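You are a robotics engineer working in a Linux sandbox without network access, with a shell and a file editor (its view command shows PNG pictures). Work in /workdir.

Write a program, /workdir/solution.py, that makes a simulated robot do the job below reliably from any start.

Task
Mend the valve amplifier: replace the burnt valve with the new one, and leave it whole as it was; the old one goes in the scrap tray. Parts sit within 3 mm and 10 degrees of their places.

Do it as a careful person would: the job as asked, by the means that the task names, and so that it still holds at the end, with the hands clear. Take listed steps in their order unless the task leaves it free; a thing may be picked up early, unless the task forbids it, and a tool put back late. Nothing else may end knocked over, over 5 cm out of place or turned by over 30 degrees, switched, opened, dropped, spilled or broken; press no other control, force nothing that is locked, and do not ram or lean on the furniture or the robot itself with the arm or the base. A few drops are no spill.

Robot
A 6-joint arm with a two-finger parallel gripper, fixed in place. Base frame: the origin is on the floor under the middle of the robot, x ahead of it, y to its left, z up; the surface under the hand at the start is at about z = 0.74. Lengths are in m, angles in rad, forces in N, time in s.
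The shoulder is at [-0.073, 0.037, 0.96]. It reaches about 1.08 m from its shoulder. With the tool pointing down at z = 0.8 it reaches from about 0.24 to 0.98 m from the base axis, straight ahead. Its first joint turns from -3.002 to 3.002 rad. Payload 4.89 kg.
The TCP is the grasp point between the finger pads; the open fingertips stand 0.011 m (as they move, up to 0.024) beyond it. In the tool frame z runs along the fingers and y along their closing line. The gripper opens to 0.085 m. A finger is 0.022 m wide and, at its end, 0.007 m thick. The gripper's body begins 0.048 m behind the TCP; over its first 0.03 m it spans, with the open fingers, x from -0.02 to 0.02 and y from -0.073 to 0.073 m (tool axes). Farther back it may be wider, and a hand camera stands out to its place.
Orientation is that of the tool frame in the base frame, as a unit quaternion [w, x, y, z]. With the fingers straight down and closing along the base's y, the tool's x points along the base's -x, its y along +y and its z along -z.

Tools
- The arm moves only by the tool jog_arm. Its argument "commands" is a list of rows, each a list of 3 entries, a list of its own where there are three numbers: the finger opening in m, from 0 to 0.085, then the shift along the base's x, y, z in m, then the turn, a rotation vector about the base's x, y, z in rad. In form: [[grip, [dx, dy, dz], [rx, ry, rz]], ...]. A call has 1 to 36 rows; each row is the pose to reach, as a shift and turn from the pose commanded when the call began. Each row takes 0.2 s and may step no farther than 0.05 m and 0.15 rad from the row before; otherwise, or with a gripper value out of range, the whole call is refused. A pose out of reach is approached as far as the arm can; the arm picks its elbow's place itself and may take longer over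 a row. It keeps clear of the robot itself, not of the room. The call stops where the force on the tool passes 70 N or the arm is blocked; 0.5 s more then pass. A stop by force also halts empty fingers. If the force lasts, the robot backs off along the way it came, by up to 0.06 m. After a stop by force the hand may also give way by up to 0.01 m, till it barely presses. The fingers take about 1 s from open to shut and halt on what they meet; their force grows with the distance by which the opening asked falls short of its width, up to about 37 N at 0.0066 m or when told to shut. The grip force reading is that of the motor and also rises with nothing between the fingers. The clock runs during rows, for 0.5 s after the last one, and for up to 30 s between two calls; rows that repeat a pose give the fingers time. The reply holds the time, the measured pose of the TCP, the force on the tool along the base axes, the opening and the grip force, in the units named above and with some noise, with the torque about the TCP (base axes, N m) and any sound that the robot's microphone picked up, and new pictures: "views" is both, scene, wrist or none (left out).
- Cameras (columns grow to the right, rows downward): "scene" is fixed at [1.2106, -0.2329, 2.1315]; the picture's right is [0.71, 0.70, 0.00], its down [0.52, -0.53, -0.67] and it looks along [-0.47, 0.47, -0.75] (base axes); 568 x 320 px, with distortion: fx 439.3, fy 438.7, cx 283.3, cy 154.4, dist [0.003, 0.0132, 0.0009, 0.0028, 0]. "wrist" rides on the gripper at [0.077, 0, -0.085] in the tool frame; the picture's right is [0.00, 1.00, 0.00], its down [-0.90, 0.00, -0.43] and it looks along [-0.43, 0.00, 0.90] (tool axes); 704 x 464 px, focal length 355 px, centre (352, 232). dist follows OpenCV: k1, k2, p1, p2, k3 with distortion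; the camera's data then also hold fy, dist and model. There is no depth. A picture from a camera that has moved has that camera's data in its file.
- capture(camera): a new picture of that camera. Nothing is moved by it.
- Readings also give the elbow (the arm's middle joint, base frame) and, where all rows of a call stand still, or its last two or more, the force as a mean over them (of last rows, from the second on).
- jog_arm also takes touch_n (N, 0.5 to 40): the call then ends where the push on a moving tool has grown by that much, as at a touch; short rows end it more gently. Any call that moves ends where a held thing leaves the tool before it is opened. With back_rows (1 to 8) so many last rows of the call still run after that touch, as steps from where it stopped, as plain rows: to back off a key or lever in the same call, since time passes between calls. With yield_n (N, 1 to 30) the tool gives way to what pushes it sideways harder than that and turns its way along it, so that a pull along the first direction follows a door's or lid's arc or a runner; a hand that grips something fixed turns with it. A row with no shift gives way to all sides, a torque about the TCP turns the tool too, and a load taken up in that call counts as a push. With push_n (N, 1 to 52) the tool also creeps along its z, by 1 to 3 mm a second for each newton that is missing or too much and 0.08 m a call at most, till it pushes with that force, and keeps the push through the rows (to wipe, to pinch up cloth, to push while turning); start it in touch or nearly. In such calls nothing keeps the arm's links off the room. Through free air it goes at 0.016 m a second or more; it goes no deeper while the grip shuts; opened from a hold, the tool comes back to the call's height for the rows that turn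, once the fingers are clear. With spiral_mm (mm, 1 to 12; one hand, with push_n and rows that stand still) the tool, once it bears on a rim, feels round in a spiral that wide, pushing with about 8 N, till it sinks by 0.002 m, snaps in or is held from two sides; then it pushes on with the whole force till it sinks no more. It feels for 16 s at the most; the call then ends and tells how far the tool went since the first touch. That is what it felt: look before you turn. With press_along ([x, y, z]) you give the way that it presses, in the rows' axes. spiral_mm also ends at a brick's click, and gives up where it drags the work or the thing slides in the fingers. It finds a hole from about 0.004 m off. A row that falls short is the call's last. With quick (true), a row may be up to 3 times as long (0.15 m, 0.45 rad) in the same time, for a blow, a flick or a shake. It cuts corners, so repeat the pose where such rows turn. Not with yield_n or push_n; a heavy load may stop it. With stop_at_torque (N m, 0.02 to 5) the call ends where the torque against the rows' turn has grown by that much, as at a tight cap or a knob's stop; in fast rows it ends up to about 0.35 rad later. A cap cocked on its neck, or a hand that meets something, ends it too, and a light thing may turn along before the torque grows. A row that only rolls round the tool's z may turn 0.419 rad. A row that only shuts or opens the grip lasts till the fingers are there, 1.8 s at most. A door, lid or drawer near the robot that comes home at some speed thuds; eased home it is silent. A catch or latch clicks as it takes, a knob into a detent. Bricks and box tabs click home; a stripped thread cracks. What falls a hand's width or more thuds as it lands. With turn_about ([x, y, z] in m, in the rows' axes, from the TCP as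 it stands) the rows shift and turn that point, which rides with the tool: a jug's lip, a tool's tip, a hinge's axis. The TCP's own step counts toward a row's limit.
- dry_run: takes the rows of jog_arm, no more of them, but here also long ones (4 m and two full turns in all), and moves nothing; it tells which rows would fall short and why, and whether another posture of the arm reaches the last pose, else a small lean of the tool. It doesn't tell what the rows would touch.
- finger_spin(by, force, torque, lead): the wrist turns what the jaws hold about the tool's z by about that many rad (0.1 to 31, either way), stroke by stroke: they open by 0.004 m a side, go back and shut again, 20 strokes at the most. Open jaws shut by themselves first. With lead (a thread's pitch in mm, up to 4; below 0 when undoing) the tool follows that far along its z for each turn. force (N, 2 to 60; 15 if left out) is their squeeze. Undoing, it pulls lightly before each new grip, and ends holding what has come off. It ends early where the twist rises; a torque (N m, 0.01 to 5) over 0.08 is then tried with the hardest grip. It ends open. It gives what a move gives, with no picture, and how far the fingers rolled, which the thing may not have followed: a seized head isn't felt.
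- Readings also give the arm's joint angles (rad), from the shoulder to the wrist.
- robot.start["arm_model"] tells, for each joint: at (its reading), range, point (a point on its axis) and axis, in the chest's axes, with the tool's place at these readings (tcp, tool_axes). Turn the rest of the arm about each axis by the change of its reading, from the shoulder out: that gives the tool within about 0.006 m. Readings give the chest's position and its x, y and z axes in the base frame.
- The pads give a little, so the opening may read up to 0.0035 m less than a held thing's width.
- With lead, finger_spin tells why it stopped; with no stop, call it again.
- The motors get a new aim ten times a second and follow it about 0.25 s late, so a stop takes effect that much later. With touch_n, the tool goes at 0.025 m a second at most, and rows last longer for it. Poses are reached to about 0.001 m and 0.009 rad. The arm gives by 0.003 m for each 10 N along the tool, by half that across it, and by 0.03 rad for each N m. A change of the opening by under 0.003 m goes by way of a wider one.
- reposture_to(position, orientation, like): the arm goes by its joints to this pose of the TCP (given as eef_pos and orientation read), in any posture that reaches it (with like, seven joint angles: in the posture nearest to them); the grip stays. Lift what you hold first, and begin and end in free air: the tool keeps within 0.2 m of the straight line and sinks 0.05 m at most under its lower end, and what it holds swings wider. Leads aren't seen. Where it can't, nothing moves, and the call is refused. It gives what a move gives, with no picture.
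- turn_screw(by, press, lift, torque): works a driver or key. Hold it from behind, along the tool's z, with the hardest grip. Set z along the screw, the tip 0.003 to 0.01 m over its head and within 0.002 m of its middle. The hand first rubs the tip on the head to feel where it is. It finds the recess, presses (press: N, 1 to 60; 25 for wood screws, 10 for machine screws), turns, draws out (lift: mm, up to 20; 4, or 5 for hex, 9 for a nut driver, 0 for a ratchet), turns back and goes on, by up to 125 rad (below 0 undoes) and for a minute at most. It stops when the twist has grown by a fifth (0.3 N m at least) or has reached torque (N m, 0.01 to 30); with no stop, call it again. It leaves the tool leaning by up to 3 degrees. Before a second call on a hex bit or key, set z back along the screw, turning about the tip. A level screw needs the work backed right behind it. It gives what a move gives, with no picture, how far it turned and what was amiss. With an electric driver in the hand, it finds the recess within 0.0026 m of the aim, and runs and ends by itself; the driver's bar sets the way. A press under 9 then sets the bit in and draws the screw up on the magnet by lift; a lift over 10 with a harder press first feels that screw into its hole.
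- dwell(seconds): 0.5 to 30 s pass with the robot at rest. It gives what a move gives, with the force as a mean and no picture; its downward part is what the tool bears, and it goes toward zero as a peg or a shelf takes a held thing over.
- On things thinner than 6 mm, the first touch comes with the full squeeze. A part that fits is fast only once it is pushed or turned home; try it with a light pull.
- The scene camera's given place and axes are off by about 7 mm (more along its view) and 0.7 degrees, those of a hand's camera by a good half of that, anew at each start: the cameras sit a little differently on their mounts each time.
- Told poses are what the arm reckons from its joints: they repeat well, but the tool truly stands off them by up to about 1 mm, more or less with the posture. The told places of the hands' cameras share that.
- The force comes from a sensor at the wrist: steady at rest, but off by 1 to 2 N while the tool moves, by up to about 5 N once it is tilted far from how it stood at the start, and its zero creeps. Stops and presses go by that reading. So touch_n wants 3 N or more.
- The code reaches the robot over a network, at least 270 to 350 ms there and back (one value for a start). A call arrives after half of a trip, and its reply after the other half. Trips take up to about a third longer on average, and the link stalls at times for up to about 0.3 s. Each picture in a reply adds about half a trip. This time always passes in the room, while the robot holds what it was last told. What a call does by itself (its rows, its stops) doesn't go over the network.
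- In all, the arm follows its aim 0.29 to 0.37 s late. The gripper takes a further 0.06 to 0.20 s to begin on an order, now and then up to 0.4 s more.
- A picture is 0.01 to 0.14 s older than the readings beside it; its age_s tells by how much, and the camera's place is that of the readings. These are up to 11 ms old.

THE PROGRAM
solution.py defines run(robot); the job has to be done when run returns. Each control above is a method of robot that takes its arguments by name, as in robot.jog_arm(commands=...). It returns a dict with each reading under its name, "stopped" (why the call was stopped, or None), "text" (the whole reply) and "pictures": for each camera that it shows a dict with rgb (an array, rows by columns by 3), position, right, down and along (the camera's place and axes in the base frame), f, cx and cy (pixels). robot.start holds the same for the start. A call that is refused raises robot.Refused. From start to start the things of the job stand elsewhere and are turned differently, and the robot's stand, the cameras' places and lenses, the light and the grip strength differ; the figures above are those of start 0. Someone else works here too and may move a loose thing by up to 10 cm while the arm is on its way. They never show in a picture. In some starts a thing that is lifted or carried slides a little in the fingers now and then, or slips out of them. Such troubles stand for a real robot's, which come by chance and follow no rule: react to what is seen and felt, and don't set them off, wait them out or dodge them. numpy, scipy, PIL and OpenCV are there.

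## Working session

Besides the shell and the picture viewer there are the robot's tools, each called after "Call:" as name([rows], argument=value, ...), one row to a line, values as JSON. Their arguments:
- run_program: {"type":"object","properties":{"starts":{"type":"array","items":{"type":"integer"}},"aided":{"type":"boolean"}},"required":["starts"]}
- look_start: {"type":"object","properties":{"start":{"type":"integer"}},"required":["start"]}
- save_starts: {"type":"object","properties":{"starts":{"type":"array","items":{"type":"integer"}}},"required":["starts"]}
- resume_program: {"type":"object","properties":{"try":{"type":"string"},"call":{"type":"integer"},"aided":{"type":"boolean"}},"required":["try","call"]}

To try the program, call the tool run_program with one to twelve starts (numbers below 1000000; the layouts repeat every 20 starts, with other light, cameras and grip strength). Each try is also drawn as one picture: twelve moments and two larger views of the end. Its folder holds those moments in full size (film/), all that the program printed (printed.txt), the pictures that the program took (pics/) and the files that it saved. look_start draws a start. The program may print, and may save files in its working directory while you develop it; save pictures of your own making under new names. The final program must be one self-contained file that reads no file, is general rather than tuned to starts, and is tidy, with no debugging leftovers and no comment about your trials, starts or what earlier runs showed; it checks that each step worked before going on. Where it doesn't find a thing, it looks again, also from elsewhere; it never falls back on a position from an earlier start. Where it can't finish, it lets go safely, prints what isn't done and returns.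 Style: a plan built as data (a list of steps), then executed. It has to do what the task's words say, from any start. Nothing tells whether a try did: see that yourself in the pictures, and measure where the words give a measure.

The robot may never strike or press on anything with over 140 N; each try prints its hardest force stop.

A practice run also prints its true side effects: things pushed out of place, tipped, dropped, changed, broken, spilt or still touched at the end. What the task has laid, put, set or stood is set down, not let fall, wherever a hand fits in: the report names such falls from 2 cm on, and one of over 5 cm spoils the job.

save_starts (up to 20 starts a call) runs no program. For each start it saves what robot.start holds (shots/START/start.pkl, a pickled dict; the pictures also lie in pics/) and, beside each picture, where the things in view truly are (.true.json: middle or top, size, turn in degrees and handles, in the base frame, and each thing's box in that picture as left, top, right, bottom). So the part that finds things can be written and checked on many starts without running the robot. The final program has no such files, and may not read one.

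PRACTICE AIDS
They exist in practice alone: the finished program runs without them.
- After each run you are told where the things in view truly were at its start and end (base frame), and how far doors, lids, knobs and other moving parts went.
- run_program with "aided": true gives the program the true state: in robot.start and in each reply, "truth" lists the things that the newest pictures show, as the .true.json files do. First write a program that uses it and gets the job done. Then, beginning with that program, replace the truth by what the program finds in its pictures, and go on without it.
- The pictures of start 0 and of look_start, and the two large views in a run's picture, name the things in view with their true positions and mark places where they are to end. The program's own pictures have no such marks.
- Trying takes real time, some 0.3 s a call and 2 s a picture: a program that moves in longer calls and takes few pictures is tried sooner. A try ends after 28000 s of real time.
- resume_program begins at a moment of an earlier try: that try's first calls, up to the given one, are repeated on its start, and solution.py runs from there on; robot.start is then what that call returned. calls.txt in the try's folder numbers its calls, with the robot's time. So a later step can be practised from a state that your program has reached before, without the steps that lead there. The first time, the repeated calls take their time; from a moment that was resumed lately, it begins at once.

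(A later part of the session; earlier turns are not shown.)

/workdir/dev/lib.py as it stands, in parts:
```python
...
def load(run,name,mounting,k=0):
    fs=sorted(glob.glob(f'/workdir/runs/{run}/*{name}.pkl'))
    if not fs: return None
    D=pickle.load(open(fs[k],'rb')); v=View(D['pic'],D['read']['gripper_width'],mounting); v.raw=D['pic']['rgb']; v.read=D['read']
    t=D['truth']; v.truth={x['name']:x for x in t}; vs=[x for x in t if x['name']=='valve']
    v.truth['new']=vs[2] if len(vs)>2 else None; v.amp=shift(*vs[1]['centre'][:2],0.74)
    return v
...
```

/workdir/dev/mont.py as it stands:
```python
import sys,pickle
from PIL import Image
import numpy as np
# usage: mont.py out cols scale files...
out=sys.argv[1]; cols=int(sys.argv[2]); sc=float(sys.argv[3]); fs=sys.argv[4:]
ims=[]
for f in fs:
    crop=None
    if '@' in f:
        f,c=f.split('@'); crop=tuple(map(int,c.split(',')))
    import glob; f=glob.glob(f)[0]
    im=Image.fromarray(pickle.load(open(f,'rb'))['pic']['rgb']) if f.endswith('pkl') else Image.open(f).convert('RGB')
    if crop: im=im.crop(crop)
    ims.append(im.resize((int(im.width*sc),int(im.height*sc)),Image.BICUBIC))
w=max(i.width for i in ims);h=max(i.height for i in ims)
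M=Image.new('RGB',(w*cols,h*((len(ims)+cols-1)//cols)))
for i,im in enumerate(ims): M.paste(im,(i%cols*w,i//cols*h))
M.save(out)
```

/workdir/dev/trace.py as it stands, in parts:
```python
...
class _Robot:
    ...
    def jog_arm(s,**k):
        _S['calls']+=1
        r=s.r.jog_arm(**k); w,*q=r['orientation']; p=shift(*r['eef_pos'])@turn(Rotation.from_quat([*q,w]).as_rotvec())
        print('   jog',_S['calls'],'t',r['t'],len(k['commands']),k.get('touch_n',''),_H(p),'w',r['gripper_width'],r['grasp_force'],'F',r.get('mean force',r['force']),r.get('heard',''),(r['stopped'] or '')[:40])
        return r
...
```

```bash
cd /workdir; awk '/STEP find the amp/,/STEP let go/' runs/009_start4/printed.txt | cut -c1-200 | head -48; grep -B6 'Setback' runs/009_start4/printed.txt | grep 'stopped\|fit hover' | cut -c1-200; tail -16 runs/009_start4/printed.txt | cut -c1-200
```

```text
STEP find the amplifier True call 12
   jog 13 t 32.3 20  [479.4, 538.7, 1120.1, 90.0, -11.3, 0.1] w 0.0853 0.1 F [-0.9, -0.3, -0.9]  
   pic 14 
   jog 15 t 35.5 8  [279.4, 539.2, 1120.6, 90.0, -11.3, -0.1] w 0.0853 0.1 F [0.2, 0.4, -1.2]  
   pic 16 
   jog 17 t 39.0 10  [29.6, 539.4, 1120.1, 90.0, -11.3, -0.1] w 0.0853 0.0 F [-0.2, 0.0, -0.9]  
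   pic 18 
  fit survey caged_amplifier 0.82 [480.3, 618.4, 739.9, 0.0, 0.0, -0.2] d [0.1, -0.4, 0.0, 0.0, 0.0, -0.0]
  search leaflet 21 [([488.7, 818.0, 740.1], 0.96), ([490.0, 818.1, 740.1], 0.95)] 0.3
  search stand 90 [([384.9, 472.3, 740.2], 0.73), ([384.9, 472.3, 740.2], 0.73)] 0.4
  search tray 96 [([628.4, 479.0, 740.0], 0.75), ([628.4, 479.0, 740.0], 0.75)] 0.3
  search valve 29 [([410.1, 514.1, 740.0], 0.41), ([410.1, 514.1, 740.0], 0.41)] 0.3
  search valve 1020 [([403.8, 505.0, 756.5], 0.59), ([443.6, 526.9, 756.5], 0.46)] 2.8
  search valve 13 [([557.5, 604.6, 796.0], 0.4), ([533.8, 597.0, 796.0], 0.39)] 0.2
  search valve 390 [([589.0, 597.0, 812.5], 0.45), ([380.2, 597.0, 812.5], 0.44)] 1.2
   jog 19 t 50.8 22  [412.0, 517.8, 921.9, 19.6, 14.3, -0.0] w 0.0853 0.2 F [-1.1, -1.0, 0.2]  
   pic 20 
   jog 21 t 56.2 20  [451.7, 497.7, 922.3, 105.7, 14.3, -0.1] w 0.0853 0.0 F [-1.1, -1.6, -0.3]  
   pic 22 
  fit <genexpr> valve 0.65 [402.6, 506.9, 756.5, -82.4, 47.7, -46.3] d [-2.3, 0.1, -0.1, -0.0, 1.5, -0.0]
  fit <genexpr> valve 0.63 [402.6, 507.1, 756.0, -82.5, 48.2, -45.9] d [-2.5, 0.6, 0.1, -0.4, 1.7, 0.4]
STEP find the new valve and the scrap tray True call 22
  choose new valve None 0.0
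  choose new valve None 0.0
  choose new valve ([440.5, 528.8, 770.8, 29.9, 21.2, -0.0], [-0.0, -15.7, 43.4, -90.0, 67.1, -180.0]) 0.1
   jog 23 t 58.7 1  [451.6, 497.7, 922.3, 105.7, 14.3, -0.1] w 0.0415 0.1 F [-0.78, -1.45, -0.06]  
   jog 24 t 63.5 19  [440.2, 528.6, 820.6, 30.0, 21.2, 0.2] w 0.0415 0.0 F [-0.7, -1.7, 0.8]  
   pic 25 
  fit confirm valve 0.62 [401.9, 507.6, 756.5, -82.2, 48.2, -46.8] d [-0.9, 0.0, -0.3, -0.0, 0.7, 0.0]
  fit confirm valve 0.61 [402.0, 507.6, 756.4, -82.2, 48.2, -46.8] d [-0.8, 0.1, -0.2, -0.0, 0.7, -0.0]
   jog 26 t 65.2 1  [440.2, 528.7, 820.8, 29.2, 21.2, 0.1] w 0.0415 0.0 F [-0.4, -1.4, -0.2]  
   jog 27 t 68.8 13 4 [440.1, 528.8, 770.9, 29.2, 21.1, 0.1] w 0.0415 0.1 F [-1.1, -1.3, -0.2]  
   pic 28 
  fit confirm valve 0.57 [402.4, 507.5, 756.3, -82.3, 48.1, -46.6] d [0.3, 0.1, 0.4, -0.0, -0.2, -0.0]
  fit confirm valve 0.57 [402.4, 507.5, 756.3, -82.3, 48.1, -46.6] d [0.3, 0.1, 0.4, -0.0, -0.2, -0.0]
   jog 29 t 70.5 1  [440.1, 528.8, 771.1, 29.2, 21.2, 0.1] w 0.0415 0.0 F [-0.9, -1.0, -0.4]  
   jog 30 t 72.8 1  [440.1, 528.8, 771.1, 29.2, 21.1, 0.1] w 0.0285 28.0 F [-1.11, -0.87, -0.28]  
   jog 31 t 75.1 7  [440.2, 528.6, 795.5, 29.2, 21.1, 0.1] w 0.0285 27.7 F [-0.9, -1.8, -1.3]  
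   jog 32 t 80.7 22  [440.4, 528.8, 935.3, 29.2, 21.1, 0.1] w 0.0285 27.6 F [-1.0, -1.0, -1.6]  
   jog 33 t 85.5 19  [220.1, 596.1, 935.2, 89.7, 21.4, 0.0] w 0.0285 28.4 F [0.5, -0.4, -1.0]  
   jog 34 t 90.8 22  [219.8, 596.2, 801.4, 89.7, 21.4, 0.0] w 0.0285 27.6 F [-0.2, -1.6, 0.2]  
   pic 35 valve [0.22, 0.599, 0.786] -8.0 91
  fit hover valve 0.71 [219.2, 554.4, 785.5, -91.4, 1.0, -0.9] d [-1.4, 0.9, 1.3, 0.1, 1.1, 0.0]
  fit hover valve 0.72 [219.2, 554.4, 785.5, -91.4, 1.0, -0.9] d [-1.4, 0.9, 1.3, 0.1, 1.1, 0.0]
   jog 36 t 92.6 1  [220.6, 594.6, 801.3, 90.6, 21.0, 0.4] w 0.0285 28.1 F [0.3, -1.3, -0.1]  
   jog 37 t 94.7 6 4 [220.8, 594.6, 779.0, 90.6, 21.0, 0.4] w 0.0285 28.1 F [-0.7, -0.7, 0.9]  
   jog 38 t 97.9 16 3 [220.7, 594.7, 771.2, 90.6, 21.0, 0.4] w 0.0285 28.4 F [-0.5, -1.7, 1.0]  stopped in row 11: the force on the tool
   jog 39 t 99.5 1  [220.6, 594.7, 771.2, 90.6, 21.0, 0.4] w 0.0425 0.0 F [-0.61, -1.66, 0.81]  
  fit hover valve 0.6 [387.6, 472.7, 810.1, 0.3, -1.0, -98.3] d [-0.1, 2.6, 0.1, 0.7, -0.2, -0.0]
  fit hover valve 0.54 [387.5, 472.7, 810.2, 0.2, -0.9, -98.3] d [-0.1, 2.5, 0.1, 0.6, -0.2, 0.0]
   jog 59 t 147.8 14 4 [369.0, 476.1, 834.6, -7.7, 48.1, -0.5] w 0.0285 27.0 F [-2.2, -1.0, 1.8]  stopped in row 14: the force on the tool
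  fit hover valve 0.73 [386.3, 472.2, 810.5, 0.2, 0.4, -120.4] d [-0.2, -0.2, -0.0, -0.2, 0.3, 0.1]
  fit hover valve 0.73 [386.3, 472.3, 810.5, 0.2, 0.4, -120.3] d [-0.2, -0.2, -0.0, -0.3, 0.3, 0.1]
   jog 72 t 186.6 14 4 [371.6, 481.4, 833.6, -30.3, 48.1, -0.5] w 0.0285 27.4 F [-2.0, -0.8, -0.4]  stopped in row 14: the force on the tool
  fit hover valve 0.67 [385.7, 472.9, 810.6, -0.1, -0.2, -76.5] d [0.4, -0.1, -0.1, -0.4, -0.3, -0.0]
  fit hover valve 0.68 [385.7, 473.0, 810.6, -0.1, -0.2, -76.5] d [0.4, -0.1, -0.1, -0.4, -0.3, -0.0]
   jog 85 t 226.0 14 4 [367.5, 470.0, 834.2, 14.3, 48.8, -0.0] w 0.0285 27.7 F [-2.3, -1.6, 1.1]  stopped in row 14: the force on the tool
  fit hover valve 0.71 [383.3, 473.9, 810.3, 1.1, 0.5, -8.3] d [-0.6, 0.9, -0.2, 1.0, 0.4, -0.4]
  fit hover valve 0.72 [383.3, 473.2, 810.5, 0.8, 0.3, -8.2] d [-0.5, 0.3, 0.0, 0.6, 0.2, -0.3]
   jog 98 t 263.8 14 4 [381.6, 457.7, 834.4, 82.3, 48.2, 0.1] w 0.0285 28.0 F [-0.6, -2.2, 1.4]  stopped in row 14: the force on the tool
  fit hover valve 0.71 [384.3, 472.2, 810.3, 0.2, 0.6, 58.8] d [-0.3, 1.4, -0.4, 0.6, 0.4, -0.2]
  fit hover valve 0.71 [384.3, 472.2, 810.3, 0.3, 0.6, 58.9] d [-0.4, 1.4, -0.4, 0.6, 0.4, -0.2]
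   jog 110 t 300.7 14 4 [397.5, 465.3, 834.8, 150.6, 47.3, -0.8] w 0.0285 27.6 F [0.5, -0.4, 1.7]  stopped in row 14: the force on the tool
  fit hover valve 0.73 [385.3, 473.1, 810.7, 1.0, 0.6, 12.8] d [0.1, 0.5, 0.1, 1.0, 0.2, -0.4]
  fit hover valve 0.73 [385.3, 473.1, 810.7, 1.1, 0.6, 12.8] d [0.1, 0.5, 0.1, 1.0, 0.2, -0.4]
   jog 123 t 337.8 14 4 [387.8, 458.1, 834.6, 106.1, 46.4, -0.8] w 0.0285 27.5 F [0.1, -2.6, 1.6]  stopped in row 14: the force on the tool
Setback (stand the new valve ready): something is in the way of the new valve.
STEP stand the new valve ready False call 123
   jog 124 t 340.3 8  [388.0, 458.2, 864.9, 106.2, 46.4, -0.8] w 0.0285 28.0 F [-0.3, -1.6, -0.8]  
   jog 125 t 346.2 24  [76.2, 520.3, 853.2, 97.6, 46.7, -0.8] w 0.0285 28.0 F [0.3, -2.4, 0.4]  
   jog 126 t 350.9 19  [-139.9, 563.4, 844.6, 91.7, 46.4, -1.1] w 0.0285 27.1 F [0.3, -1.2, 0.3]  
   pic 127 valve [-0.14, 0.577, 0.816] 80.0 3
  fit hover valve 0.69 [-138.7, 578.3, 769.6, -0.6, -0.7, -0.6] d [0.3, -0.7, 0.1, -0.6, -0.7, -0.4]
  fit hover valve 0.69 [-138.7, 578.3, 769.6, -0.6, -0.7, -0.5] d [0.3, -0.7, 0.1, -0.6, -0.7, -0.4]
   jog 128 t 352.7 1  [-138.6, 563.6, 845.2, 91.4, 47.2, 0.1] w 0.0285 27.8 F [-1.2, -2.7, -0.7]  
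   jog 129 t 354.9 6 4 [-138.6, 563.8, 821.9, 91.4, 47.2, 0.1] w 0.0285 27.8 F [-0.3, -2.5, 0.5]  
   jog 130 t 358.0 16 3 [-138.0, 563.3, 814.2, 91.4, 47.2, 0.1] w 0.0285 28.1 F [-0.5, -1.4, 1.6]  stopped in row 11: the force on the tool
   jog 131 t 359.6 1  [-138.0, 563.3, 814.2, 91.4, 47.2, 0.1] w 0.0425 0.0 F [-0.43, -1.67, 1.24]  
   jog 132 t 363.1 13  [-138.1, 563.2, 864.0, 91.4, 47.2, 0.1] w 0.0425 0.1 F [-0.4, -2.0, 0.2]  
STEP let go safely True call 132
Not done: stand the new valve ready; take the cage off; tell which valve is burnt; lay the burnt valve in the scrap tray; press the new valve home, stripe to the arrow; put the cage back; take the han
                                                                                                                                                                                                        
```

```bash
cd /workdir; python3 - <<'E'
import json,glob
for s in range(20):
    fs=glob.glob(f'shots/{s}/pics/*.true.json')+glob.glob(f'shots/{s}/*.true.json')
    T={}
    for f in fs:
        d=json.load(open(f))
        d=d if isinstance(d,list) else d.get('things',d)
        if 'scene' in f: T=d
    if s==4: 
        for x in T: print({k:v for k,v in x.items() if k!='box'})
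    print(s,[(x['name'],x.get('centre',x.get('top')),x.get('yaw'),x.get('tilt')) for x in T if x['name'] in('valve',) or 'stand' in x['name']][1:])
E
python3 dev/mont.py /tmp/a.png 2 1 runs/009_start4/v056.pkl runs/009_start4/v022.pkl runs/009_start4/v020.pkl runs/009_start4/v120.pkl
```

```text
0 [('valve', [0.53, 0.57, 0.832], 0.0, 0), ('valve', [0.479, 0.462, 0.786], 72.0, 0)]
1 [('valve', [0.43, 0.47, 0.832], 0.0, 0), ('valve', [0.379, 0.292, 0.755], 49.0, 92), ('valve stand', [0.292, 0.349, 0.752], 32.0, 0)]
2 [('valve', [0.48, 0.62, 0.832], 0.0, 0), ('valve', [0.434, 0.533, 0.786], 28.0, 0), ('valve stand', [0.31, 0.49, 0.752], 0.0, 0)]
3 [('valve', [0.58, 0.57, 0.832], 0.0, 0), ('valve', [0.536, 0.48, 0.786], 177.0, 0), ('valve stand', [0.41, 0.44, 0.752], 0.0, 0)]
{'name': 'valve', 'centre': [0.422, 0.62, 0.832], 'size': [0.032, 0.032, 0.092], 'yaw': 0.0, 'tilt': 0, 'foot_top_z': [0.786, 0.878]}
{'name': 'valve', 'centre': [0.48, 0.62, 0.832], 'size': [0.032, 0.032, 0.092], 'yaw': 0.0, 'tilt': 0, 'foot_top_z': [0.786, 0.878]}
{'name': 'valve', 'centre': [0.442, 0.53, 0.755], 'size': [0.032, 0.032, 0.092], 'yaw': -70.0, 'tilt': 92, 'foot_top_z': [0.735, 0.776]}
{'name': 'valve cage', 'centre': [0.48, 0.62, 0.854], 'size': [0.213, 0.056, 0.116], 'yaw': 0.0, 'tilt': 0, 'foot_top_z': [0.796, 0.912]}
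{'name': 'burnt valve', 'centre': [0.538, 0.62, 0.832], 'size': [0.032, 0.032, 0.092], 'yaw': 0.0, 'tilt': 0, 'foot_top_z': [0.786, 0.878]}
{'name': 'scrap', 'top': [0.63, 0.48, 0.744], 'size': [0.134, 0.079], 'yaw': 0.0}
{'name': 'valve stand', 'centre': [0.384, 0.474, 0.752], 'size': [0.07, 0.06, 0.024], 'yaw': -8.0, 'tilt': 0, 'foot_top_z': [0.74, 0.764]}
{'name': 'amplifier chassis', 'centre': [0.48, 0.654, 0.799], 'size': [0.25, 0.163, 0.118], 'yaw': 0.0, 'tilt': 0, 'foot_top_z': [0.74, 0.858]}
4 [('valve', [0.48, 0.62, 0.832], 0.0, 0), ('valve', [0.442, 0.53, 0.755], -70.0, 92), ('valve stand', [0.384, 0.474, 0.752], -8.0, 0)]
5 [('valve', [0.63, 0.57, 0.832], 0.0, 0), ('valve', [0.556, 0.433, 0.786], -32.0, 0), ('valve stand', [0.46, 0.44, 0.752], 0.0, 0)]
6 [('valve', [0.48, 0.52, 0.832], 0.0, 0), ('valve', [0.228, 0.379, 0.786], -123.0, 0), ('valve stand', [0.31, 0.39, 0.752], 0.0, 0)]
7 [('valve', [0.48, 0.47, 0.832], 0.0, 0), ('valve', [0.506, 0.365, 0.786], 44.0, 0), ('valve stand', [0.31, 0.34, 0.752], 0.0, 0)]
8 [('valve', [0.53, 0.57, 0.832], 0.0, 0), ('valve', [0.279, 0.527, 0.786], -175.0, 0)]
9 [('valve', [0.58, 0.62, 0.832], 0.0, 0), ('valve', [0.488, 0.473, 0.786], 143.0, 0), ('valve stand', [0.41, 0.49, 0.752], 0.0, 0)]
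10 [('valve', [0.53, 0.57, 0.832], 0.0, 0), ('valve', [0.248, 0.532, 0.786], -142.0, 0), ('valve stand', [0.36, 0.44, 0.752], 0.0, 0)]
11 [('valve', [0.43, 0.57, 0.832], 0.0, 0), ('valve', [0.143, 0.405, 0.786], -156.0, 0)]
12 [('valve', [0.43, 0.67, 0.832], 0.0, 0), ('valve', [0.416, 0.524, 0.786], -143.0, 0), ('valve stand', [0.26, 0.54, 0.752], 0.0, 0)]
13 [('valve', [0.53, 0.52, 0.832], 0.0, 0), ('valve', [0.293, 0.477, 0.786], 75.0, 0), ('valve stand', [0.36, 0.39, 0.752], 0.0, 0)]
14 [('valve', [0.48, 0.67, 0.832], 0.0, 0), ('valve', [0.459, 0.561, 0.786], 79.0, 0), ('valve stand', [0.31, 0.54, 0.752], 0.0, 0)]
15 [('valve', [0.53, 0.52, 0.832], 0.0, 0), ('valve', [0.373, 0.591, 0.756], 154.0, 92), ('valve stand', [0.312, 0.507, 0.752], -25.0, 0)]
16 [('valve', [0.58, 0.67, 0.832], 0.0, 0), ('valve', [0.283, 0.6, 0.786], -38.0, 0), ('valve stand', [0.41, 0.54, 0.752], 0.0, 0)]
17 [('valve', [0.58, 0.52, 0.832], 0.0, 0), ('valve', [0.309, 0.466, 0.786], -139.0, 0)]
18 [('valve', [0.43, 0.62, 0.832], 0.0, 0), ('valve', [0.172, 0.525, 0.786], -61.0, 0), ('valve stand', [0.26, 0.49, 0.752], 0.0, 0)]
19 [('valve', [0.58, 0.62, 0.832], 0.0, 0), ('valve', [0.499, 0.51, 0.786], 124.0, 0), ('valve stand', [0.41, 0.49, 0.752], 0.0, 0)]Traceback (most recent call last):
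  File "/workdir/dev/mont.py", line 11, in <module>
    import glob; f=glob.glob(f)[0]
                   ~~~~~~~~~~~~^^^
IndexError: list index out of range
```

View /tmp/a.png

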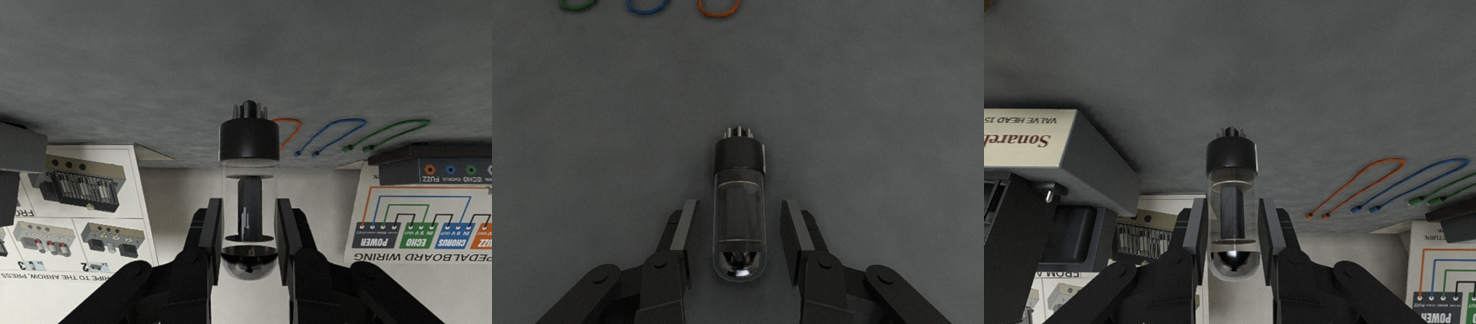

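```bash
cd /workdir; ls runs/009_start4/*.pkl | xargs -n1 basename | tr '\n' ' '; python3 dev/mont.py /tmp/a.png 2 1 runs/009_start4/v057.pkl runs/009_start4/v022.pkl runs/009_start4/v020.pkl runs/009_start4/v121.pkl; sed -n '/jog 39 /,/jog 60 /p' runs/009_start4/printed.txt | cut -c1-200
```

```text
v002.pkl v004.pkl v006.pkl v008.pkl v010.pkl v012.pkl v014.pkl v016.pkl v018.pkl v020.pkl v022.pkl v025.pkl v028.pkl v035.pkl v042.pkl v044.pkl v046.pkl v048.pkl v051.pkl v057.pkl v063.pkl v065.pkl v067.pkl v070.pkl v076.pkl v078.pkl v080.pkl v083.pkl v089.pkl v091.pkl v093.pkl v096.pkl v101.pkl v103.pkl v105.pkl v108.pkl v114.pkl v116.pkl v118.pkl v121.pkl v127.pkl    jog 39 t 99.5 1  [220.6, 594.7, 771.2, 90.6, 21.0, 0.4] w 0.0425 0.0 F [-0.61, -1.66, 0.81]  
   jog 40 t 103.1 13  [220.5, 594.7, 821.1, 90.6, 21.0, 0.4] w 0.0425 0.1 F [-0.1, -1.7, -0.7]  
   jog 41 t 107.9 18  [555.8, 612.9, 1119.7, 118.6, -11.5, -0.2] w 0.0425 0.1 F [-1.3, -0.2, -0.2]  
   pic 42 valve [0.221, 0.597, 0.755] -9.0 92
   jog 43 t 111.1 8  [368.6, 629.1, 1120.0, 118.6, -11.5, -0.3] w 0.0425 0.0 F [-0.3, 0.0, -0.2]  
   pic 44 
   jog 45 t 114.7 10  [118.1, 630.0, 1120.0, 118.6, -11.5, -0.3] w 0.0425 0.1 F [-0.6, -0.3, -0.7]  
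   pic 46 
  fit survey caged_amplifier 0.87 [480.2, 619.1, 739.9, 0.0, 0.0, -0.2] d [-0.1, 0.3, 0.0, 0.0, 0.0, -0.0]
  search leaflet 21 [([490.5, 818.3, 740.1], 0.69), ([489.6, 818.1, 740.1], 0.68)] 0.4
  search stand 72 [([383.7, 472.8, 740.1], 0.94), ([383.7, 472.8, 740.1], 0.94)] 0.3
  search tray 96 [([628.8, 479.9, 740.0], 0.76), ([628.8, 479.9, 740.0], 0.76)] 0.4
  fit seek valve 0.63 [221.7, 551.3, 756.3, -91.7, -1.5, 1.6] d [1.6, 0.0, -1.5, 0.0, -2.1, -0.0]
  choose new valve ([220.3, 627.1, 767.5, 89.9, -43.0, -0.0], [-0.0, -13.5, 73.9, 90.0, 48.7, 0.0]) 0.1
   jog 47 t 120.3 14  [220.1, 627.0, 817.3, 90.1, -42.7, -0.1] w 0.0425 0.1 F [-0.8, 0.6, 0.1]  
   pic 48 
  fit confirm valve 0.56 [221.5, 551.4, 756.2, -91.7, -0.5, 0.5] d [1.3, 0.1, -1.5, -0.0, -0.8, -0.0]
  fit confirm valve 0.62 [221.3, 551.4, 756.2, -91.7, 0.3, -0.3] d [1.1, 0.1, -1.4, -0.0, 0.2, 0.0]
   jog 49 t 122.0 1  [221.7, 625.8, 817.1, 90.1, -42.6, 0.0] w 0.0425 0.0 F [-1.0, 1.2, 0.3]  
   jog 50 t 125.6 13 4 [221.9, 626.3, 767.7, 90.1, -42.6, 0.0] w 0.0425 0.0 F [-1.6, 1.1, 0.2]  
   pic 51 
  fit confirm valve 0.69 [221.4, 550.5, 756.2, -91.8, -0.3, 0.3] d [0.1, 0.1, -0.9, -0.0, -0.8, 0.0]
  fit confirm valve 0.69 [221.4, 550.5, 756.2, -91.8, -0.3, 0.3] d [0.1, 0.1, -0.9, -0.0, -0.8, 0.0]
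   jog 52 t 127.4 1  [221.1, 625.1, 767.7, 90.8, -43.0, 0.3] w 0.0425 0.1 F [-0.7, 1.1, 0.3]  
   jog 53 t 129.0 1  [221.1, 625.1, 767.7, 90.8, -43.0, 0.3] w 0.0285 28.0 F [-1.16, 0.94, 0.45]  
   jog 54 t 131.3 7  [220.8, 624.8, 792.7, 90.8, -43.0, 0.3] w 0.0285 27.2 F [-1.5, 1.6, -1.5]  
   jog 55 t 137.2 24  [305.9, 539.2, 845.1, 34.6, 9.7, -0.2] w 0.0285 27.5 F [-0.9, -0.4, -0.6]  
   jog 56 t 142.1 20  [369.4, 475.2, 884.4, -7.7, 48.9, -0.5] w 0.0285 28.5 F [-2.1, -1.5, -0.4]  
   pic 57 valve [0.383, 0.474, 0.856] -20.0 0
  fit hover valve 0.6 [387.6, 472.7, 810.1, 0.3, -1.0, -98.3] d [-0.1, 2.6, 0.1, 0.7, -0.2, -0.0]
  fit hover valve 0.54 [387.5, 472.7, 810.2, 0.2, -0.9, -98.3] d [-0.1, 2.5, 0.1, 0.6, -0.2, 0.0]
  fit confirm stand 0.84 [384.3, 474.0, 740.1, -0.0, 0.0, 171.6] d [-0.4, -1.3, 0.1, 0.0, 0.0, 0.0]
  fit confirm stand 0.84 [384.3, 474.0, 740.1, -0.0, 0.0, 171.6] d [-0.4, -1.3, 0.1, 0.0, 0.0, 0.1]
   jog 58 t 143.9 1  [368.9, 475.4, 884.2, -7.7, 48.1, -0.5] w 0.0285 27.9 F [-1.5, -1.6, -1.1]  
   jog 59 t 147.8 14 4 [369.0, 476.1, 834.6, -7.7, 48.1, -0.5] w 0.0285 27.0 F [-2.2, -1.0, 1.8]  stopped in row 14: the force on the tool
Setback (stand the new valve ready): something is in the way of the new valve.
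   jog 60 t 150.4 8  [369.0, 475.5, 864.6, -7.7, 48.1, -0.5] w 0.0285 27.8 F [-1.6, -2.0, -0.9]  
```

View /tmp/a.png

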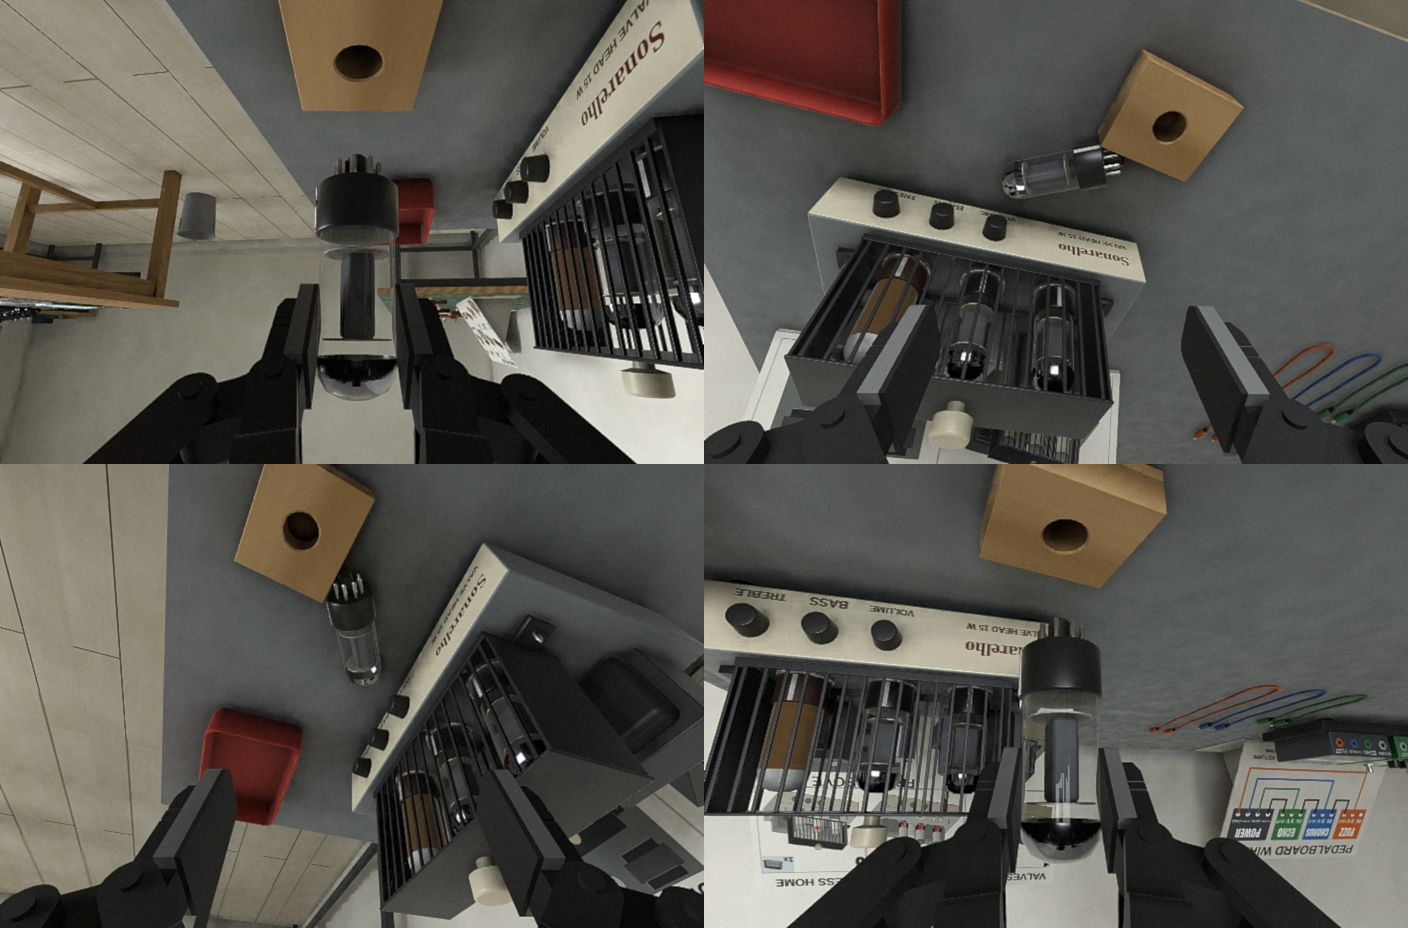

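```bash
cd /workdir; grep -B7 'Setback' runs/009_start4/printed.txt | cut -c1-170 | awk '!/fit/ || (++n%2)' 
```

```text
   pic 57 valve [0.383, 0.474, 0.856] -20.0 0
  fit hover valve 0.6 [387.6, 472.7, 810.1, 0.3, -1.0, -98.3] d [-0.1, 2.6, 0.1, 0.7, -0.2, -0.0]
  fit confirm stand 0.84 [384.3, 474.0, 740.1, -0.0, 0.0, 171.6] d [-0.4, -1.3, 0.1, 0.0, 0.0, 0.0]
   jog 58 t 143.9 1  [368.9, 475.4, 884.2, -7.7, 48.1, -0.5] w 0.0285 27.9 F [-1.5, -1.6, -1.1]  
   jog 59 t 147.8 14 4 [369.0, 476.1, 834.6, -7.7, 48.1, -0.5] w 0.0285 27.0 F [-2.2, -1.0, 1.8]  stopped in row 14: the force on the tool
Setback (stand the new valve ready): something is in the way of the new valve.
--
   pic 70 valve [0.383, 0.473, 0.856] -42.0 1
  fit hover valve 0.73 [386.3, 472.2, 810.5, 0.2, 0.4, -120.4] d [-0.2, -0.2, -0.0, -0.2, 0.3, 0.1]
  fit confirm stand 0.85 [385.1, 474.1, 740.2, -0.0, -0.0, 171.8] d [0.5, -2.1, 0.1, 0.0, 0.0, -0.3]
   jog 71 t 182.6 1  [371.0, 481.0, 884.8, -30.3, 48.1, -0.5] w 0.0285 27.7 F [-2.4, -1.2, -0.5]  
   jog 72 t 186.6 14 4 [371.6, 481.4, 833.6, -30.3, 48.1, -0.5] w 0.0285 27.4 F [-2.0, -0.8, -0.4]  stopped in row 14: the force on the tool
Setback (stand the new valve ready): something is in the way of the new valve.
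--
   pic 83 valve [0.382, 0.473, 0.857] 2.0 0
  fit hover valve 0.67 [385.7, 472.9, 810.6, -0.1, -0.2, -76.5] d [0.4, -0.1, -0.1, -0.4, -0.3, -0.0]
  fit confirm stand 0.81 [383.1, 474.1, 740.2, 0.0, -0.0, 171.7] d [1.6, -1.0, -0.0, 0.0, -0.0, 0.7]
   jog 84 t 222.0 1  [367.4, 469.9, 885.0, 14.3, 48.8, -0.0] w 0.0285 27.2 F [-1.9, -2.0, 0.1]  
   jog 85 t 226.0 14 4 [367.5, 470.0, 834.2, 14.3, 48.8, -0.0] w 0.0285 27.7 F [-2.3, -1.6, 1.1]  stopped in row 14: the force on the tool
Setback (stand the new valve ready): something is in the way of the new valve.
--
   pic 96 valve [0.383, 0.47, 0.857] 71.0 0
  fit hover valve 0.71 [383.3, 473.9, 810.3, 1.1, 0.5, -8.3] d [-0.6, 0.9, -0.2, 1.0, 0.4, -0.4]
  fit confirm stand 0.91 [383.1, 473.1, 740.1, -0.0, 0.0, -8.4] d [-0.0, -0.0, 0.0, -0.0, 0.0, -0.3]
   jog 97 t 259.8 1  [382.0, 457.2, 884.7, 82.3, 48.1, -0.0] w 0.0285 27.6 F [-0.7, -2.5, 0.5]  
   jog 98 t 263.8 14 4 [381.6, 457.7, 834.4, 82.3, 48.2, 0.1] w 0.0285 28.0 F [-0.6, -2.2, 1.4]  stopped in row 14: the force on the tool
Setback (stand the new valve ready): something is in the way of the new valve.
--
   pic 108 valve [0.388, 0.472, 0.856] 138.0 1
  fit hover valve 0.71 [384.3, 472.2, 810.3, 0.2, 0.6, 58.8] d [-0.3, 1.4, -0.4, 0.6, 0.4, -0.2]
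  fit confirm stand 0.85 [383.7, 472.9, 740.2, 0.0, -0.0, 172.3] d [1.2, -0.5, 0.1, 0.0, -0.0, 0.4]
   jog 109 t 296.7 1  [397.2, 464.8, 884.0, 150.6, 47.3, -0.8] w 0.0285 27.9 F [0.1, -0.7, 0.7]  
   jog 110 t 300.7 14 4 [397.5, 465.3, 834.8, 150.6, 47.3, -0.8] w 0.0285 27.6 F [0.5, -0.4, 1.7]  stopped in row 14: the force on the tool
Setback (stand the new valve ready): something is in the way of the new valve.
--
   pic 121 valve [0.387, 0.47, 0.857] 92.0 2
  fit hover valve 0.73 [385.3, 473.1, 810.7, 1.0, 0.6, 12.8] d [0.1, 0.5, 0.1, 1.0, 0.2, -0.4]
  fit confirm stand 0.84 [383.3, 473.2, 740.1, 0.0, 0.0, -8.5] d [-1.2, 0.6, -0.1, 0.0, 0.0, 1.0]
   jog 122 t 333.8 1  [387.5, 457.8, 885.3, 106.1, 46.4, -0.8] w 0.0285 27.4 F [0.7, -2.9, 0.5]  
   jog 123 t 337.8 14 4 [387.8, 458.1, 834.6, 106.1, 46.4, -0.8] w 0.0285 27.5 F [0.1, -2.6, 1.6]  stopped in row 14: the force on the tool
Setback (stand the new valve ready): something is in the way of the new valve.
```

```bash
cd /workdir; sed -n '56,62p' runs/009_start4/calls.txt | cut -c1-200; cat > solution.py <<'E'
def run(robot):
    z=[0,[0,0,0],[0,0,0]]
    print(robot.start['eef_pos'])
    r=robot.jog_arm(commands=[z]*3,push_n=8,spiral_mm=5,press_along=[0,0,-1],views='wrist')
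    print({k:v for k,v in r.items() if k not in('pictures','truth')})
    print([t for t in r['truth'] if 'valve' in t['name']][2:])
    r=robot.jog_arm(commands=[[0.042,[0,0,0],[0,0,0]]])
    r=robot.jog_arm(commands=[[0.042,[0,0,0.01*i],[0,0,0]] for i in range(1,6)],views='wrist')
E
```

```text
56 142.1 s jog_arm
57 142.5 s capture
58 143.9 s jog_arm
59 147.8 s jog_arm
60 150.4 s jog_arm
61 156.3 s jog_arm
62 158.5 s jog_arm
```

Call:
resume_program(try="009_start4", call=59, aided=true)

```text
start 4: the program ran to its end; ended at 158 s after 3 calls; force stops 0; side effects: none; picture: runs/010_start4/film.png
truly, at the start (base frame, m): valve middle [0.422, 0.62, 0.832], turned 0.0 degrees; valve middle [0.48, 0.62, 0.832], turned 0.0 degrees; valve middle [0.442, 0.53, 0.755], turned -70.0 degrees; valve cage middle [0.48, 0.62, 0.854], turned 0.0 degrees; burnt valve middle [0.538, 0.62, 0.832], turned 0.0 degrees; scrap top [0.63, 0.48, 0.744], turned 0.0 degrees; valve stand middle [0.384, 0.474, 0.752], turned -8.0 degrees; amplifier chassis middle [0.48, 0.654, 0.799], turned 0.0 degrees
truly, at the end (base frame, m): valve middle [0.422, 0.62, 0.832], turned 0.0 degrees; valve middle [0.48, 0.62, 0.832], turned 0.0 degrees; valve middle [0.383, 0.476, 0.796], turned -19.0 degrees; valve cage middle [0.48, 0.62, 0.854], turned 0.0 degrees; burnt valve middle [0.538, 0.62, 0.832], turned 0.0 degrees; scrap top [0.63, 0.48, 0.744], turned 0.0 degrees; valve stand middle [0.383, 0.476, 0.752], turned -8.0 degrees; amplifier chassis middle [0.48, 0.654, 0.799], turned 0.0 degrees; scrap tray middle [0.63, 0.48, 0.756], turned 0.0 degrees; leaflet middle [0.485, 0.914, 0.873], turned 3.0 degrees
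[0.369, 0.4759, 0.8345]
{'stopped': 'stopped in row 3: it sank and bears again, or is held from two sides; the commanded pose is now the measured one', 'text': "t: 154.4\neef_pos: [0.3708, 0.478, 0.8244]\norientation: [0.413, 0.064, 0.908, -0.033]\nforce: [-2.2, -1.1, 1.7]\nmean force: [-2.09, -2.05, 6.54]\nmoment: [0.09, -0.24, 0.28]\ngripper_width: 0.0285\ngrasp_force: 27.8\njoint angles: [1.059, 0.632, 0.0, 2.087, 3.105, 2.354, 1.038]\nelbow: [0.1769, 0.222, 1.3031]\njoints allow a turn about the tool's z of: [1.92, -4.014]\nthe tool went since the first touch: [0.002, 0.0022, -0.0102]\nchest position: [0.0001, -0.0002, 0.96]\nchest axes: [[1.0, 0.0, 0.0], [0.0, 1.0, 0.0], [0.0, 0.0, 1.0]]\nstopped in row 3: it sank and bears again, or is held from two sides; the commanded pose is now the measured one", 't': 154.4, 'eef_pos': [0.3708, 0.478, 0.8244], 'orientation': [0.413, 0.064, 0.908, -0.033], 'force': [-2.2, -1.1, 1.7], 'mean force': [-2.09, -2.05, 6.54], 'moment': [0.09, -0.24, 0.28], 'gripper_width': 0.0285, 'grasp_force': 27.8, 'joint angles': [1.059, 0.632, 0.0, 2.087, 3.105, 2.354, 1.038], 'elbow': [0.1769, 0.222, 1.3031], "joints allow a turn about the tool's z of": [1.92, -4.014], 'the tool went since the first touch': [0.002, 0.0022, -0.0102], 'chest position': [0.0001, -0.0002, 0.96], 'chest axes': [[1.0, 0.0, 0.0], [0.0, 1.0, 0.0], [0.0, 0.0, 1.0]], 'stopped in row 3': 'it sank and bears again, or is held from two sides; the commanded pose is now the measured one'}
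[{'name': 'valve', 'centre': [0.384, 0.476, 0.796], 'size': [0.032, 0.032, 0.092], 'yaw': -20.0, 'tilt': 2, 'foot_top_z': [0.75, 0.843]}, {'name': 'valve cage', 'centre': [0.48, 0.62, 0.854], 'size': [0.213, 0.056, 0.116], 'yaw': 0.0, 'tilt': 0, 'foot_top_z': [0.796, 0.912]}, {'name': 'burnt valve', 'centre': [0.538, 0.62, 0.832], 'size': [0.032, 0.032, 0.092], 'yaw': 0.0, 'tilt': 0, 'foot_top_z': [0.786, 0.878]}, {'name': 'valve stand', 'centre': [0.383, 0.476, 0.752], 'size': [0.07, 0.06, 0.024], 'yaw': -8.0, 'tilt': 0, 'foot_top_z': [0.74, 0.764]}]
```

```bash
cd /workdir; awk '/STEP stand the new/,/STEP let go/' runs/009_start16/printed.txt | cut -c1-170 | head -92
```

```text
STEP stand the new valve ready True call 22
  choose cage ([579.8, 668.6, 920.8, 90.0, 0.0, 0.0], [-0.0, -0.0, 124.5, 90.0, 0.0, 0.0]) 0.0
   jog 23 t 58.6 1  [298.9, 571.9, 953.5, 121.4, 14.2, -0.2] w 0.042 0.0 F [0.18, -0.01, 0.33]  
   jog 24 t 62.0 12  [580.0, 668.2, 970.5, 89.8, -0.0, 0.2] w 0.042 0.1 F [-0.2, -0.6, 0.4]  
   pic 25 
  fit confirm cage 0.92 [579.6, 668.9, 796.2, 0.1, -0.0, -0.0] d [-0.2, 0.3, -0.1, 0.1, -0.0, 0.0]
  fit confirm cage 0.92 [579.6, 668.9, 796.2, 0.1, -0.0, -0.0] d [-0.2, 0.3, -0.1, 0.1, -0.0, 0.0]
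   jog 26 t 63.7 1  [579.7, 668.4, 970.7, 89.8, -0.0, 0.0] w 0.042 0.0 F [-0.2, -0.3, 0.1]  
   jog 27 t 67.3 13 4 [579.7, 668.5, 920.7, 89.8, -0.0, 0.0] w 0.042 0.1 F [0.4, -0.2, 0.8]  
   pic 28 
  fit confirm cage 0.93 [579.3, 668.7, 796.0, 0.1, 0.0, -0.1] d [-0.3, -0.2, -0.2, 0.0, 0.0, -0.0]
  fit confirm cage 0.93 [579.3, 668.7, 796.0, 0.1, 0.0, -0.1] d [-0.3, -0.2, -0.2, 0.0, 0.0, -0.0]
   jog 29 t 69.0 1  [579.6, 668.4, 920.8, 89.8, -0.0, 0.0] w 0.042 0.0 F [0.2, -0.7, 1.1]  
   jog 30 t 70.8 1  [580.2, 668.4, 920.9, 89.9, 0.0, -0.2] w 0.022 27.9 F [1.59, -0.06, 0.73]  
   jog 31 t 73.1 7  [579.0, 668.0, 945.4, 89.8, -0.0, 0.2] w 0.022 27.9 F [0.4, -0.9, -2.8] pop 
   jog 32 t 76.7 13  [579.3, 668.7, 1025.0, 89.8, -0.0, 0.0] w 0.022 27.4 F [-0.4, -0.6, -3.0]  
   jog 33 t 82.5 24  [269.8, 624.9, 1024.9, 139.3, -0.1, -0.0] w 0.022 27.6 F [0.2, -0.2, -2.4]  
   jog 34 t 87.6 21  [20.1, 589.2, 1025.4, 179.7, -0.3, -0.2] w 0.022 28.1 F [-0.2, -0.4, -2.9]  
   jog 35 t 92.8 21  [19.9, 589.5, 894.8, 179.7, -0.3, -0.2] w 0.022 27.8 F [-0.5, -0.5, -2.3]  
   pic 36 valve cage [0.019, 0.59, 0.828] 90.0 0
  fit hover cage 0.64 [20.0, 588.8, 770.2, -0.6, -1.0, 89.5] d [1.3, -0.6, 0.2, -0.9, -0.3, -0.2]
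  fit hover cage 0.63 [20.0, 588.8, 770.2, -0.6, -1.0, 89.5] d [1.2, -0.6, 0.3, -0.9, -0.3, -0.2]
   jog 37 t 94.5 1  [21.8, 588.7, 895.0, -179.8, 1.0, -0.0] w 0.022 27.9 F [-0.7, -0.7, -1.7]  
   jog 38 t 96.7 6 4 [21.3, 588.4, 872.1, -179.8, 1.0, -0.0] w 0.022 27.7 F [-0.1, -0.5, -2.2]  
   jog 39 t 99.4 16 3 [21.2, 588.6, 865.3, -179.8, 1.0, 0.1] w 0.022 28.1 F [-0.4, -0.5, -1.8]  stopped in row 9: the force on the tool 
   jog 40 t 100.9 1  [21.2, 588.6, 865.4, -179.8, 1.0, -0.0] w 0.042 0.1 F [-0.55, -0.54, 0.13]  
   jog 41 t 104.5 13  [21.2, 588.2, 914.8, -179.8, 1.0, -0.0] w 0.042 0.0 F [0.0, -0.3, -0.5]  
   jog 42 t 110.3 24  [588.1, 588.8, 1119.9, 118.5, -11.6, 0.0] w 0.042 0.1 F [-0.8, -0.2, -0.7]  
   pic 43 valve cage [0.018, 0.588, 0.798] 90.0 0
   jog 44 t 113.2 6  [457.6, 661.5, 1119.9, 118.5, -11.6, 0.0] w 0.042 0.0 F [-0.1, 0.0, 0.6]  
   pic 45 
   jog 46 t 116.7 10  [217.7, 678.5, 1120.0, 118.5, -11.6, 0.0] w 0.042 0.0 F [0.2, -0.4, -0.1]  
   pic 47 
  fit survey open_amplifier 0.95 [579.1, 668.4, 740.3, 0.0, 0.0, -0.0] d [-0.6, -0.2, 0.0, 0.0, 0.0, 0.0]
  search leaflet 21 [([580.5, 829.8, 740.0], 0.57), ([580.1, 833.1, 741.4], 0.47)] 0.4
  search stand 72 [([408.9, 538.7, 740.0], 0.95), ([408.9, 538.7, 740.0], 0.95)] 0.3
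  search tray 72 [([588.9, 523.1, 740.0], 0.79), ([588.9, 523.1, 740.0], 0.79)] 0.3
  fit seek cage 0.5 [18.4, 588.1, 740.4, -0.0, -0.1, 91.2] d [-0.5, 1.4, 0.1, -0.0, -0.0, 1.2]
  search cage 396 [([358.0, 564.3, 740.0], 0.16), ([359.7, 569.0, 740.0], 0.13)] 0.7
  search cage 648 [([-44.3, 690.0, 767.4], 0.37), ([644.8, 935.0, 767.4], 0.28)] 1.0
  search cage 216 [([567.8, 733.2, 796.0], 0.33), ([573.6, 734.8, 796.0], 0.22)] 0.4
  search cage 144 [([597.6, 874.7, 823.4], 0.25), ([543.6, 663.8, 823.4], 0.24)] 0.3
   jog 48 t 125.8 19  [-55.7, 614.7, 934.5, 64.4, 14.0, -0.1] w 0.042 0.2 F [0.0, -0.2, 0.5]  
   pic 49 
   jog 50 t 131.3 20  [-13.9, 628.2, 933.9, 150.4, 14.1, 0.1] w 0.042 0.0 F [-0.2, -0.4, 0.6]  
   pic 51 
  fit <genexpr> cage 0.1 [-46.3, 685.9, 767.4, 90.0, 3.6, 3.6] d [-2.2, 0.0, 4.0, -0.0, 1.5, -0.0]
  fit <genexpr> cage 0.12 [-46.2, 685.6, 771.3, 88.9, 3.6, 3.5] d [-2.1, 3.9, 4.4, -1.1, 1.5, -0.2]
Setback (take the cage off): the cage is not in sight.
   jog 52 t 134.4 8  [-13.9, 627.9, 964.2, 150.3, 14.1, 0.1] w 0.042 0.0 F [-0.5, -0.6, 1.0]  
   jog 53 t 140.2 24  [436.8, 631.6, 1115.5, 64.0, -10.9, 0.1] w 0.042 0.1 F [-0.8, -1.1, 0.6]  
   jog 54 t 141.7 3  [450.7, 631.5, 1119.7, 61.5, -11.6, 0.1] w 0.042 0.1 F [-1.2, -0.5, 0.8]  
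   pic 55 
   jog 56 t 144.9 8  [261.1, 648.8, 1120.3, 61.0, -11.5, 0.1] w 0.042 0.1 F [-0.7, -0.7, 1.4]  
   pic 57 
   jog 58 t 148.4 10  [11.2, 649.0, 1120.1, 61.0, -11.7, 0.1] w 0.042 0.1 F [0.0, -0.4, 0.5]  
   pic 59 
  fit survey open_amplifier 0.9 [579.9, 668.5, 740.3, 0.0, 0.0, -0.0] d [0.1, -0.1, 0.0, 0.0, 0.0, -0.0]
  search leaflet 21 [([581.6, 830.5, 739.8], 0.66), ([570.7, 912.4, 741.3], 0.46)] 0.3
  search stand 126 [([409.7, 538.6, 740.0], 0.92), ([409.7, 538.7, 740.0], 0.91)] 0.5
  search tray 72 [([587.6, 523.4, 740.0], 0.78), ([587.6, 523.4, 740.0], 0.78)] 0.3
  fit seek cage 0.71 [16.9, 587.7, 740.2, 0.1, 0.0, 90.1] d [-0.9, 2.9, -0.1, 0.1, -0.0, 0.2]
  fit seek valve 0.67 [282.1, 599.4, 740.0, 0.0, 0.0, 0.6] d [-0.0, 0.1, 0.0, -0.0, -0.0, 0.1]
  choose cage ([19.8, 588.6, 864.8, 180.0, 0.0, 0.0], [-0.0, -0.0, 124.5, 90.0, 0.0, 0.0]) 0.0
   jog 60 t 155.9 24  [19.0, 594.0, 934.1, 168.6, -1.3, -0.0] w 0.042 0.0 F [-0.1, -0.6, 0.3]  
   jog 61 t 158.1 6  [19.8, 588.5, 914.7, 179.9, -0.3, 0.1] w 0.042 0.2 F [-0.6, -0.5, 1.3]  
   pic 62 
  fit confirm cage 0.77 [17.2, 587.4, 740.3, 0.0, -0.0, 90.2] d [-1.2, 2.6, 0.0, -0.0, -0.0, 0.2]
  fit confirm cage 0.77 [17.2, 587.4, 740.3, 0.0, -0.0, 90.2] d [-1.2, 2.6, 0.0, -0.0, -0.0, 0.2]
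   jog 63 t 159.8 1  [17.4, 587.2, 914.8, 179.8, -0.3, 0.1] w 0.042 0.0 F [-0.4, -0.3, 0.6]  
   jog 64 t 163.4 13 4 [17.3, 587.5, 864.6, 179.8, -0.3, 0.2] w 0.042 0.1 F [-0.6, -0.6, 1.0]  
   pic 65 
  fit confirm cage 0.73 [17.0, 587.2, 740.1, 0.1, 0.1, 90.2] d [-0.2, 0.2, -0.2, 0.1, 0.0, -0.0]
  fit confirm cage 0.74 [17.0, 587.2, 740.1, 0.1, 0.1, 90.2] d [-0.2, 0.2, -0.2, 0.1, 0.0, 0.0]
   jog 66 t 165.1 1  [17.3, 587.5, 864.8, 179.9, -0.3, 0.1] w 0.042 0.0 F [-0.9, -0.4, 1.3]  
   jog 67 t 166.8 1  [17.3, 587.7, 864.9, 179.8, 0.0, -0.1] w 0.022 27.7 F [-0.72, 0.17, 0.74]  
   jog 68 t 169.2 7  [17.1, 587.2, 889.2, 179.8, 0.0, -0.1] w 0.022 28.1 F [-0.1, -1.0, -2.2]  
   jog 69 t 173.2 15  [17.0, 587.3, 979.4, 179.8, 0.0, -0.1] w 0.022 27.6 F [-0.6, -0.5, -3.1]  
   jog 70 t 178.4 21  [180.2, 588.6, 979.5, 89.6, -0.3, -0.0] w 0.022 28.0 F [-1.1, -0.3, -2.0]  
   jog 71 t 182.2 14  [180.4, 588.9, 894.4, 89.6, -0.3, -0.0] w 0.022 27.8 F [-0.2, -1.0, -2.1]  
   pic 72 valve [0.321, 0.641, 0.756] -49.0 92 | valve cage [0.183, 0.595, 0.829] -5.0 8
  fit hover cage 0.23 [179.7, 590.5, 769.6, 1.5, -0.1, -0.2] d [0.8, 3.2, 0.1, 1.9, -0.3, -0.3]
  fit hover cage 0.29 [182.1, 589.8, 767.9, 0.5, -1.4, 0.1] d [3.2, 2.4, -1.6, 0.8, -1.6, 0.0]
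Setback (take the cage off): the cage has shifted in the fingers.
   jog 73 t 185.3 8  [180.4, 588.7, 924.9, 89.6, -0.4, 0.1] w 0.022 27.9 F [-0.1, -0.5, -2.2]  
   jog 74 t 187.9 8  [180.1, 588.4, 975.0, 89.6, -0.4, 0.1] w 0.022 27.8 F [-0.5, -0.8, -2.5]  
   jog 75 t 193.6 24  [500.2, 575.9, 1094.8, 89.8, -9.5, -0.1] w 0.022 27.7 F [-0.9, -0.1, -2.5]  
   jog 76 t 196.4 9  [566.4, 573.2, 1120.0, 90.0, -11.7, 0.3] w 0.022 27.4 F [-0.6, -0.4, -1.8]  
   pic 77 valve cage [0.568, 0.567, 1.054] -4.0 5
   jog 78 t 200.9 15  [379.7, 588.5, 1119.8, 89.9, -11.6, 0.2] w 0.022 28.2 F [-0.4, -0.6, -1.9]  
   pic 79 valve cage [0.382, 0.582, 1.054] -4.0 4
   jog 80 t 206.4 20  [129.3, 588.9, 1120.3, 89.9, -11.6, 0.2] w 0.0215 27.8 F [0.0, -0.4, -2.6]  
```

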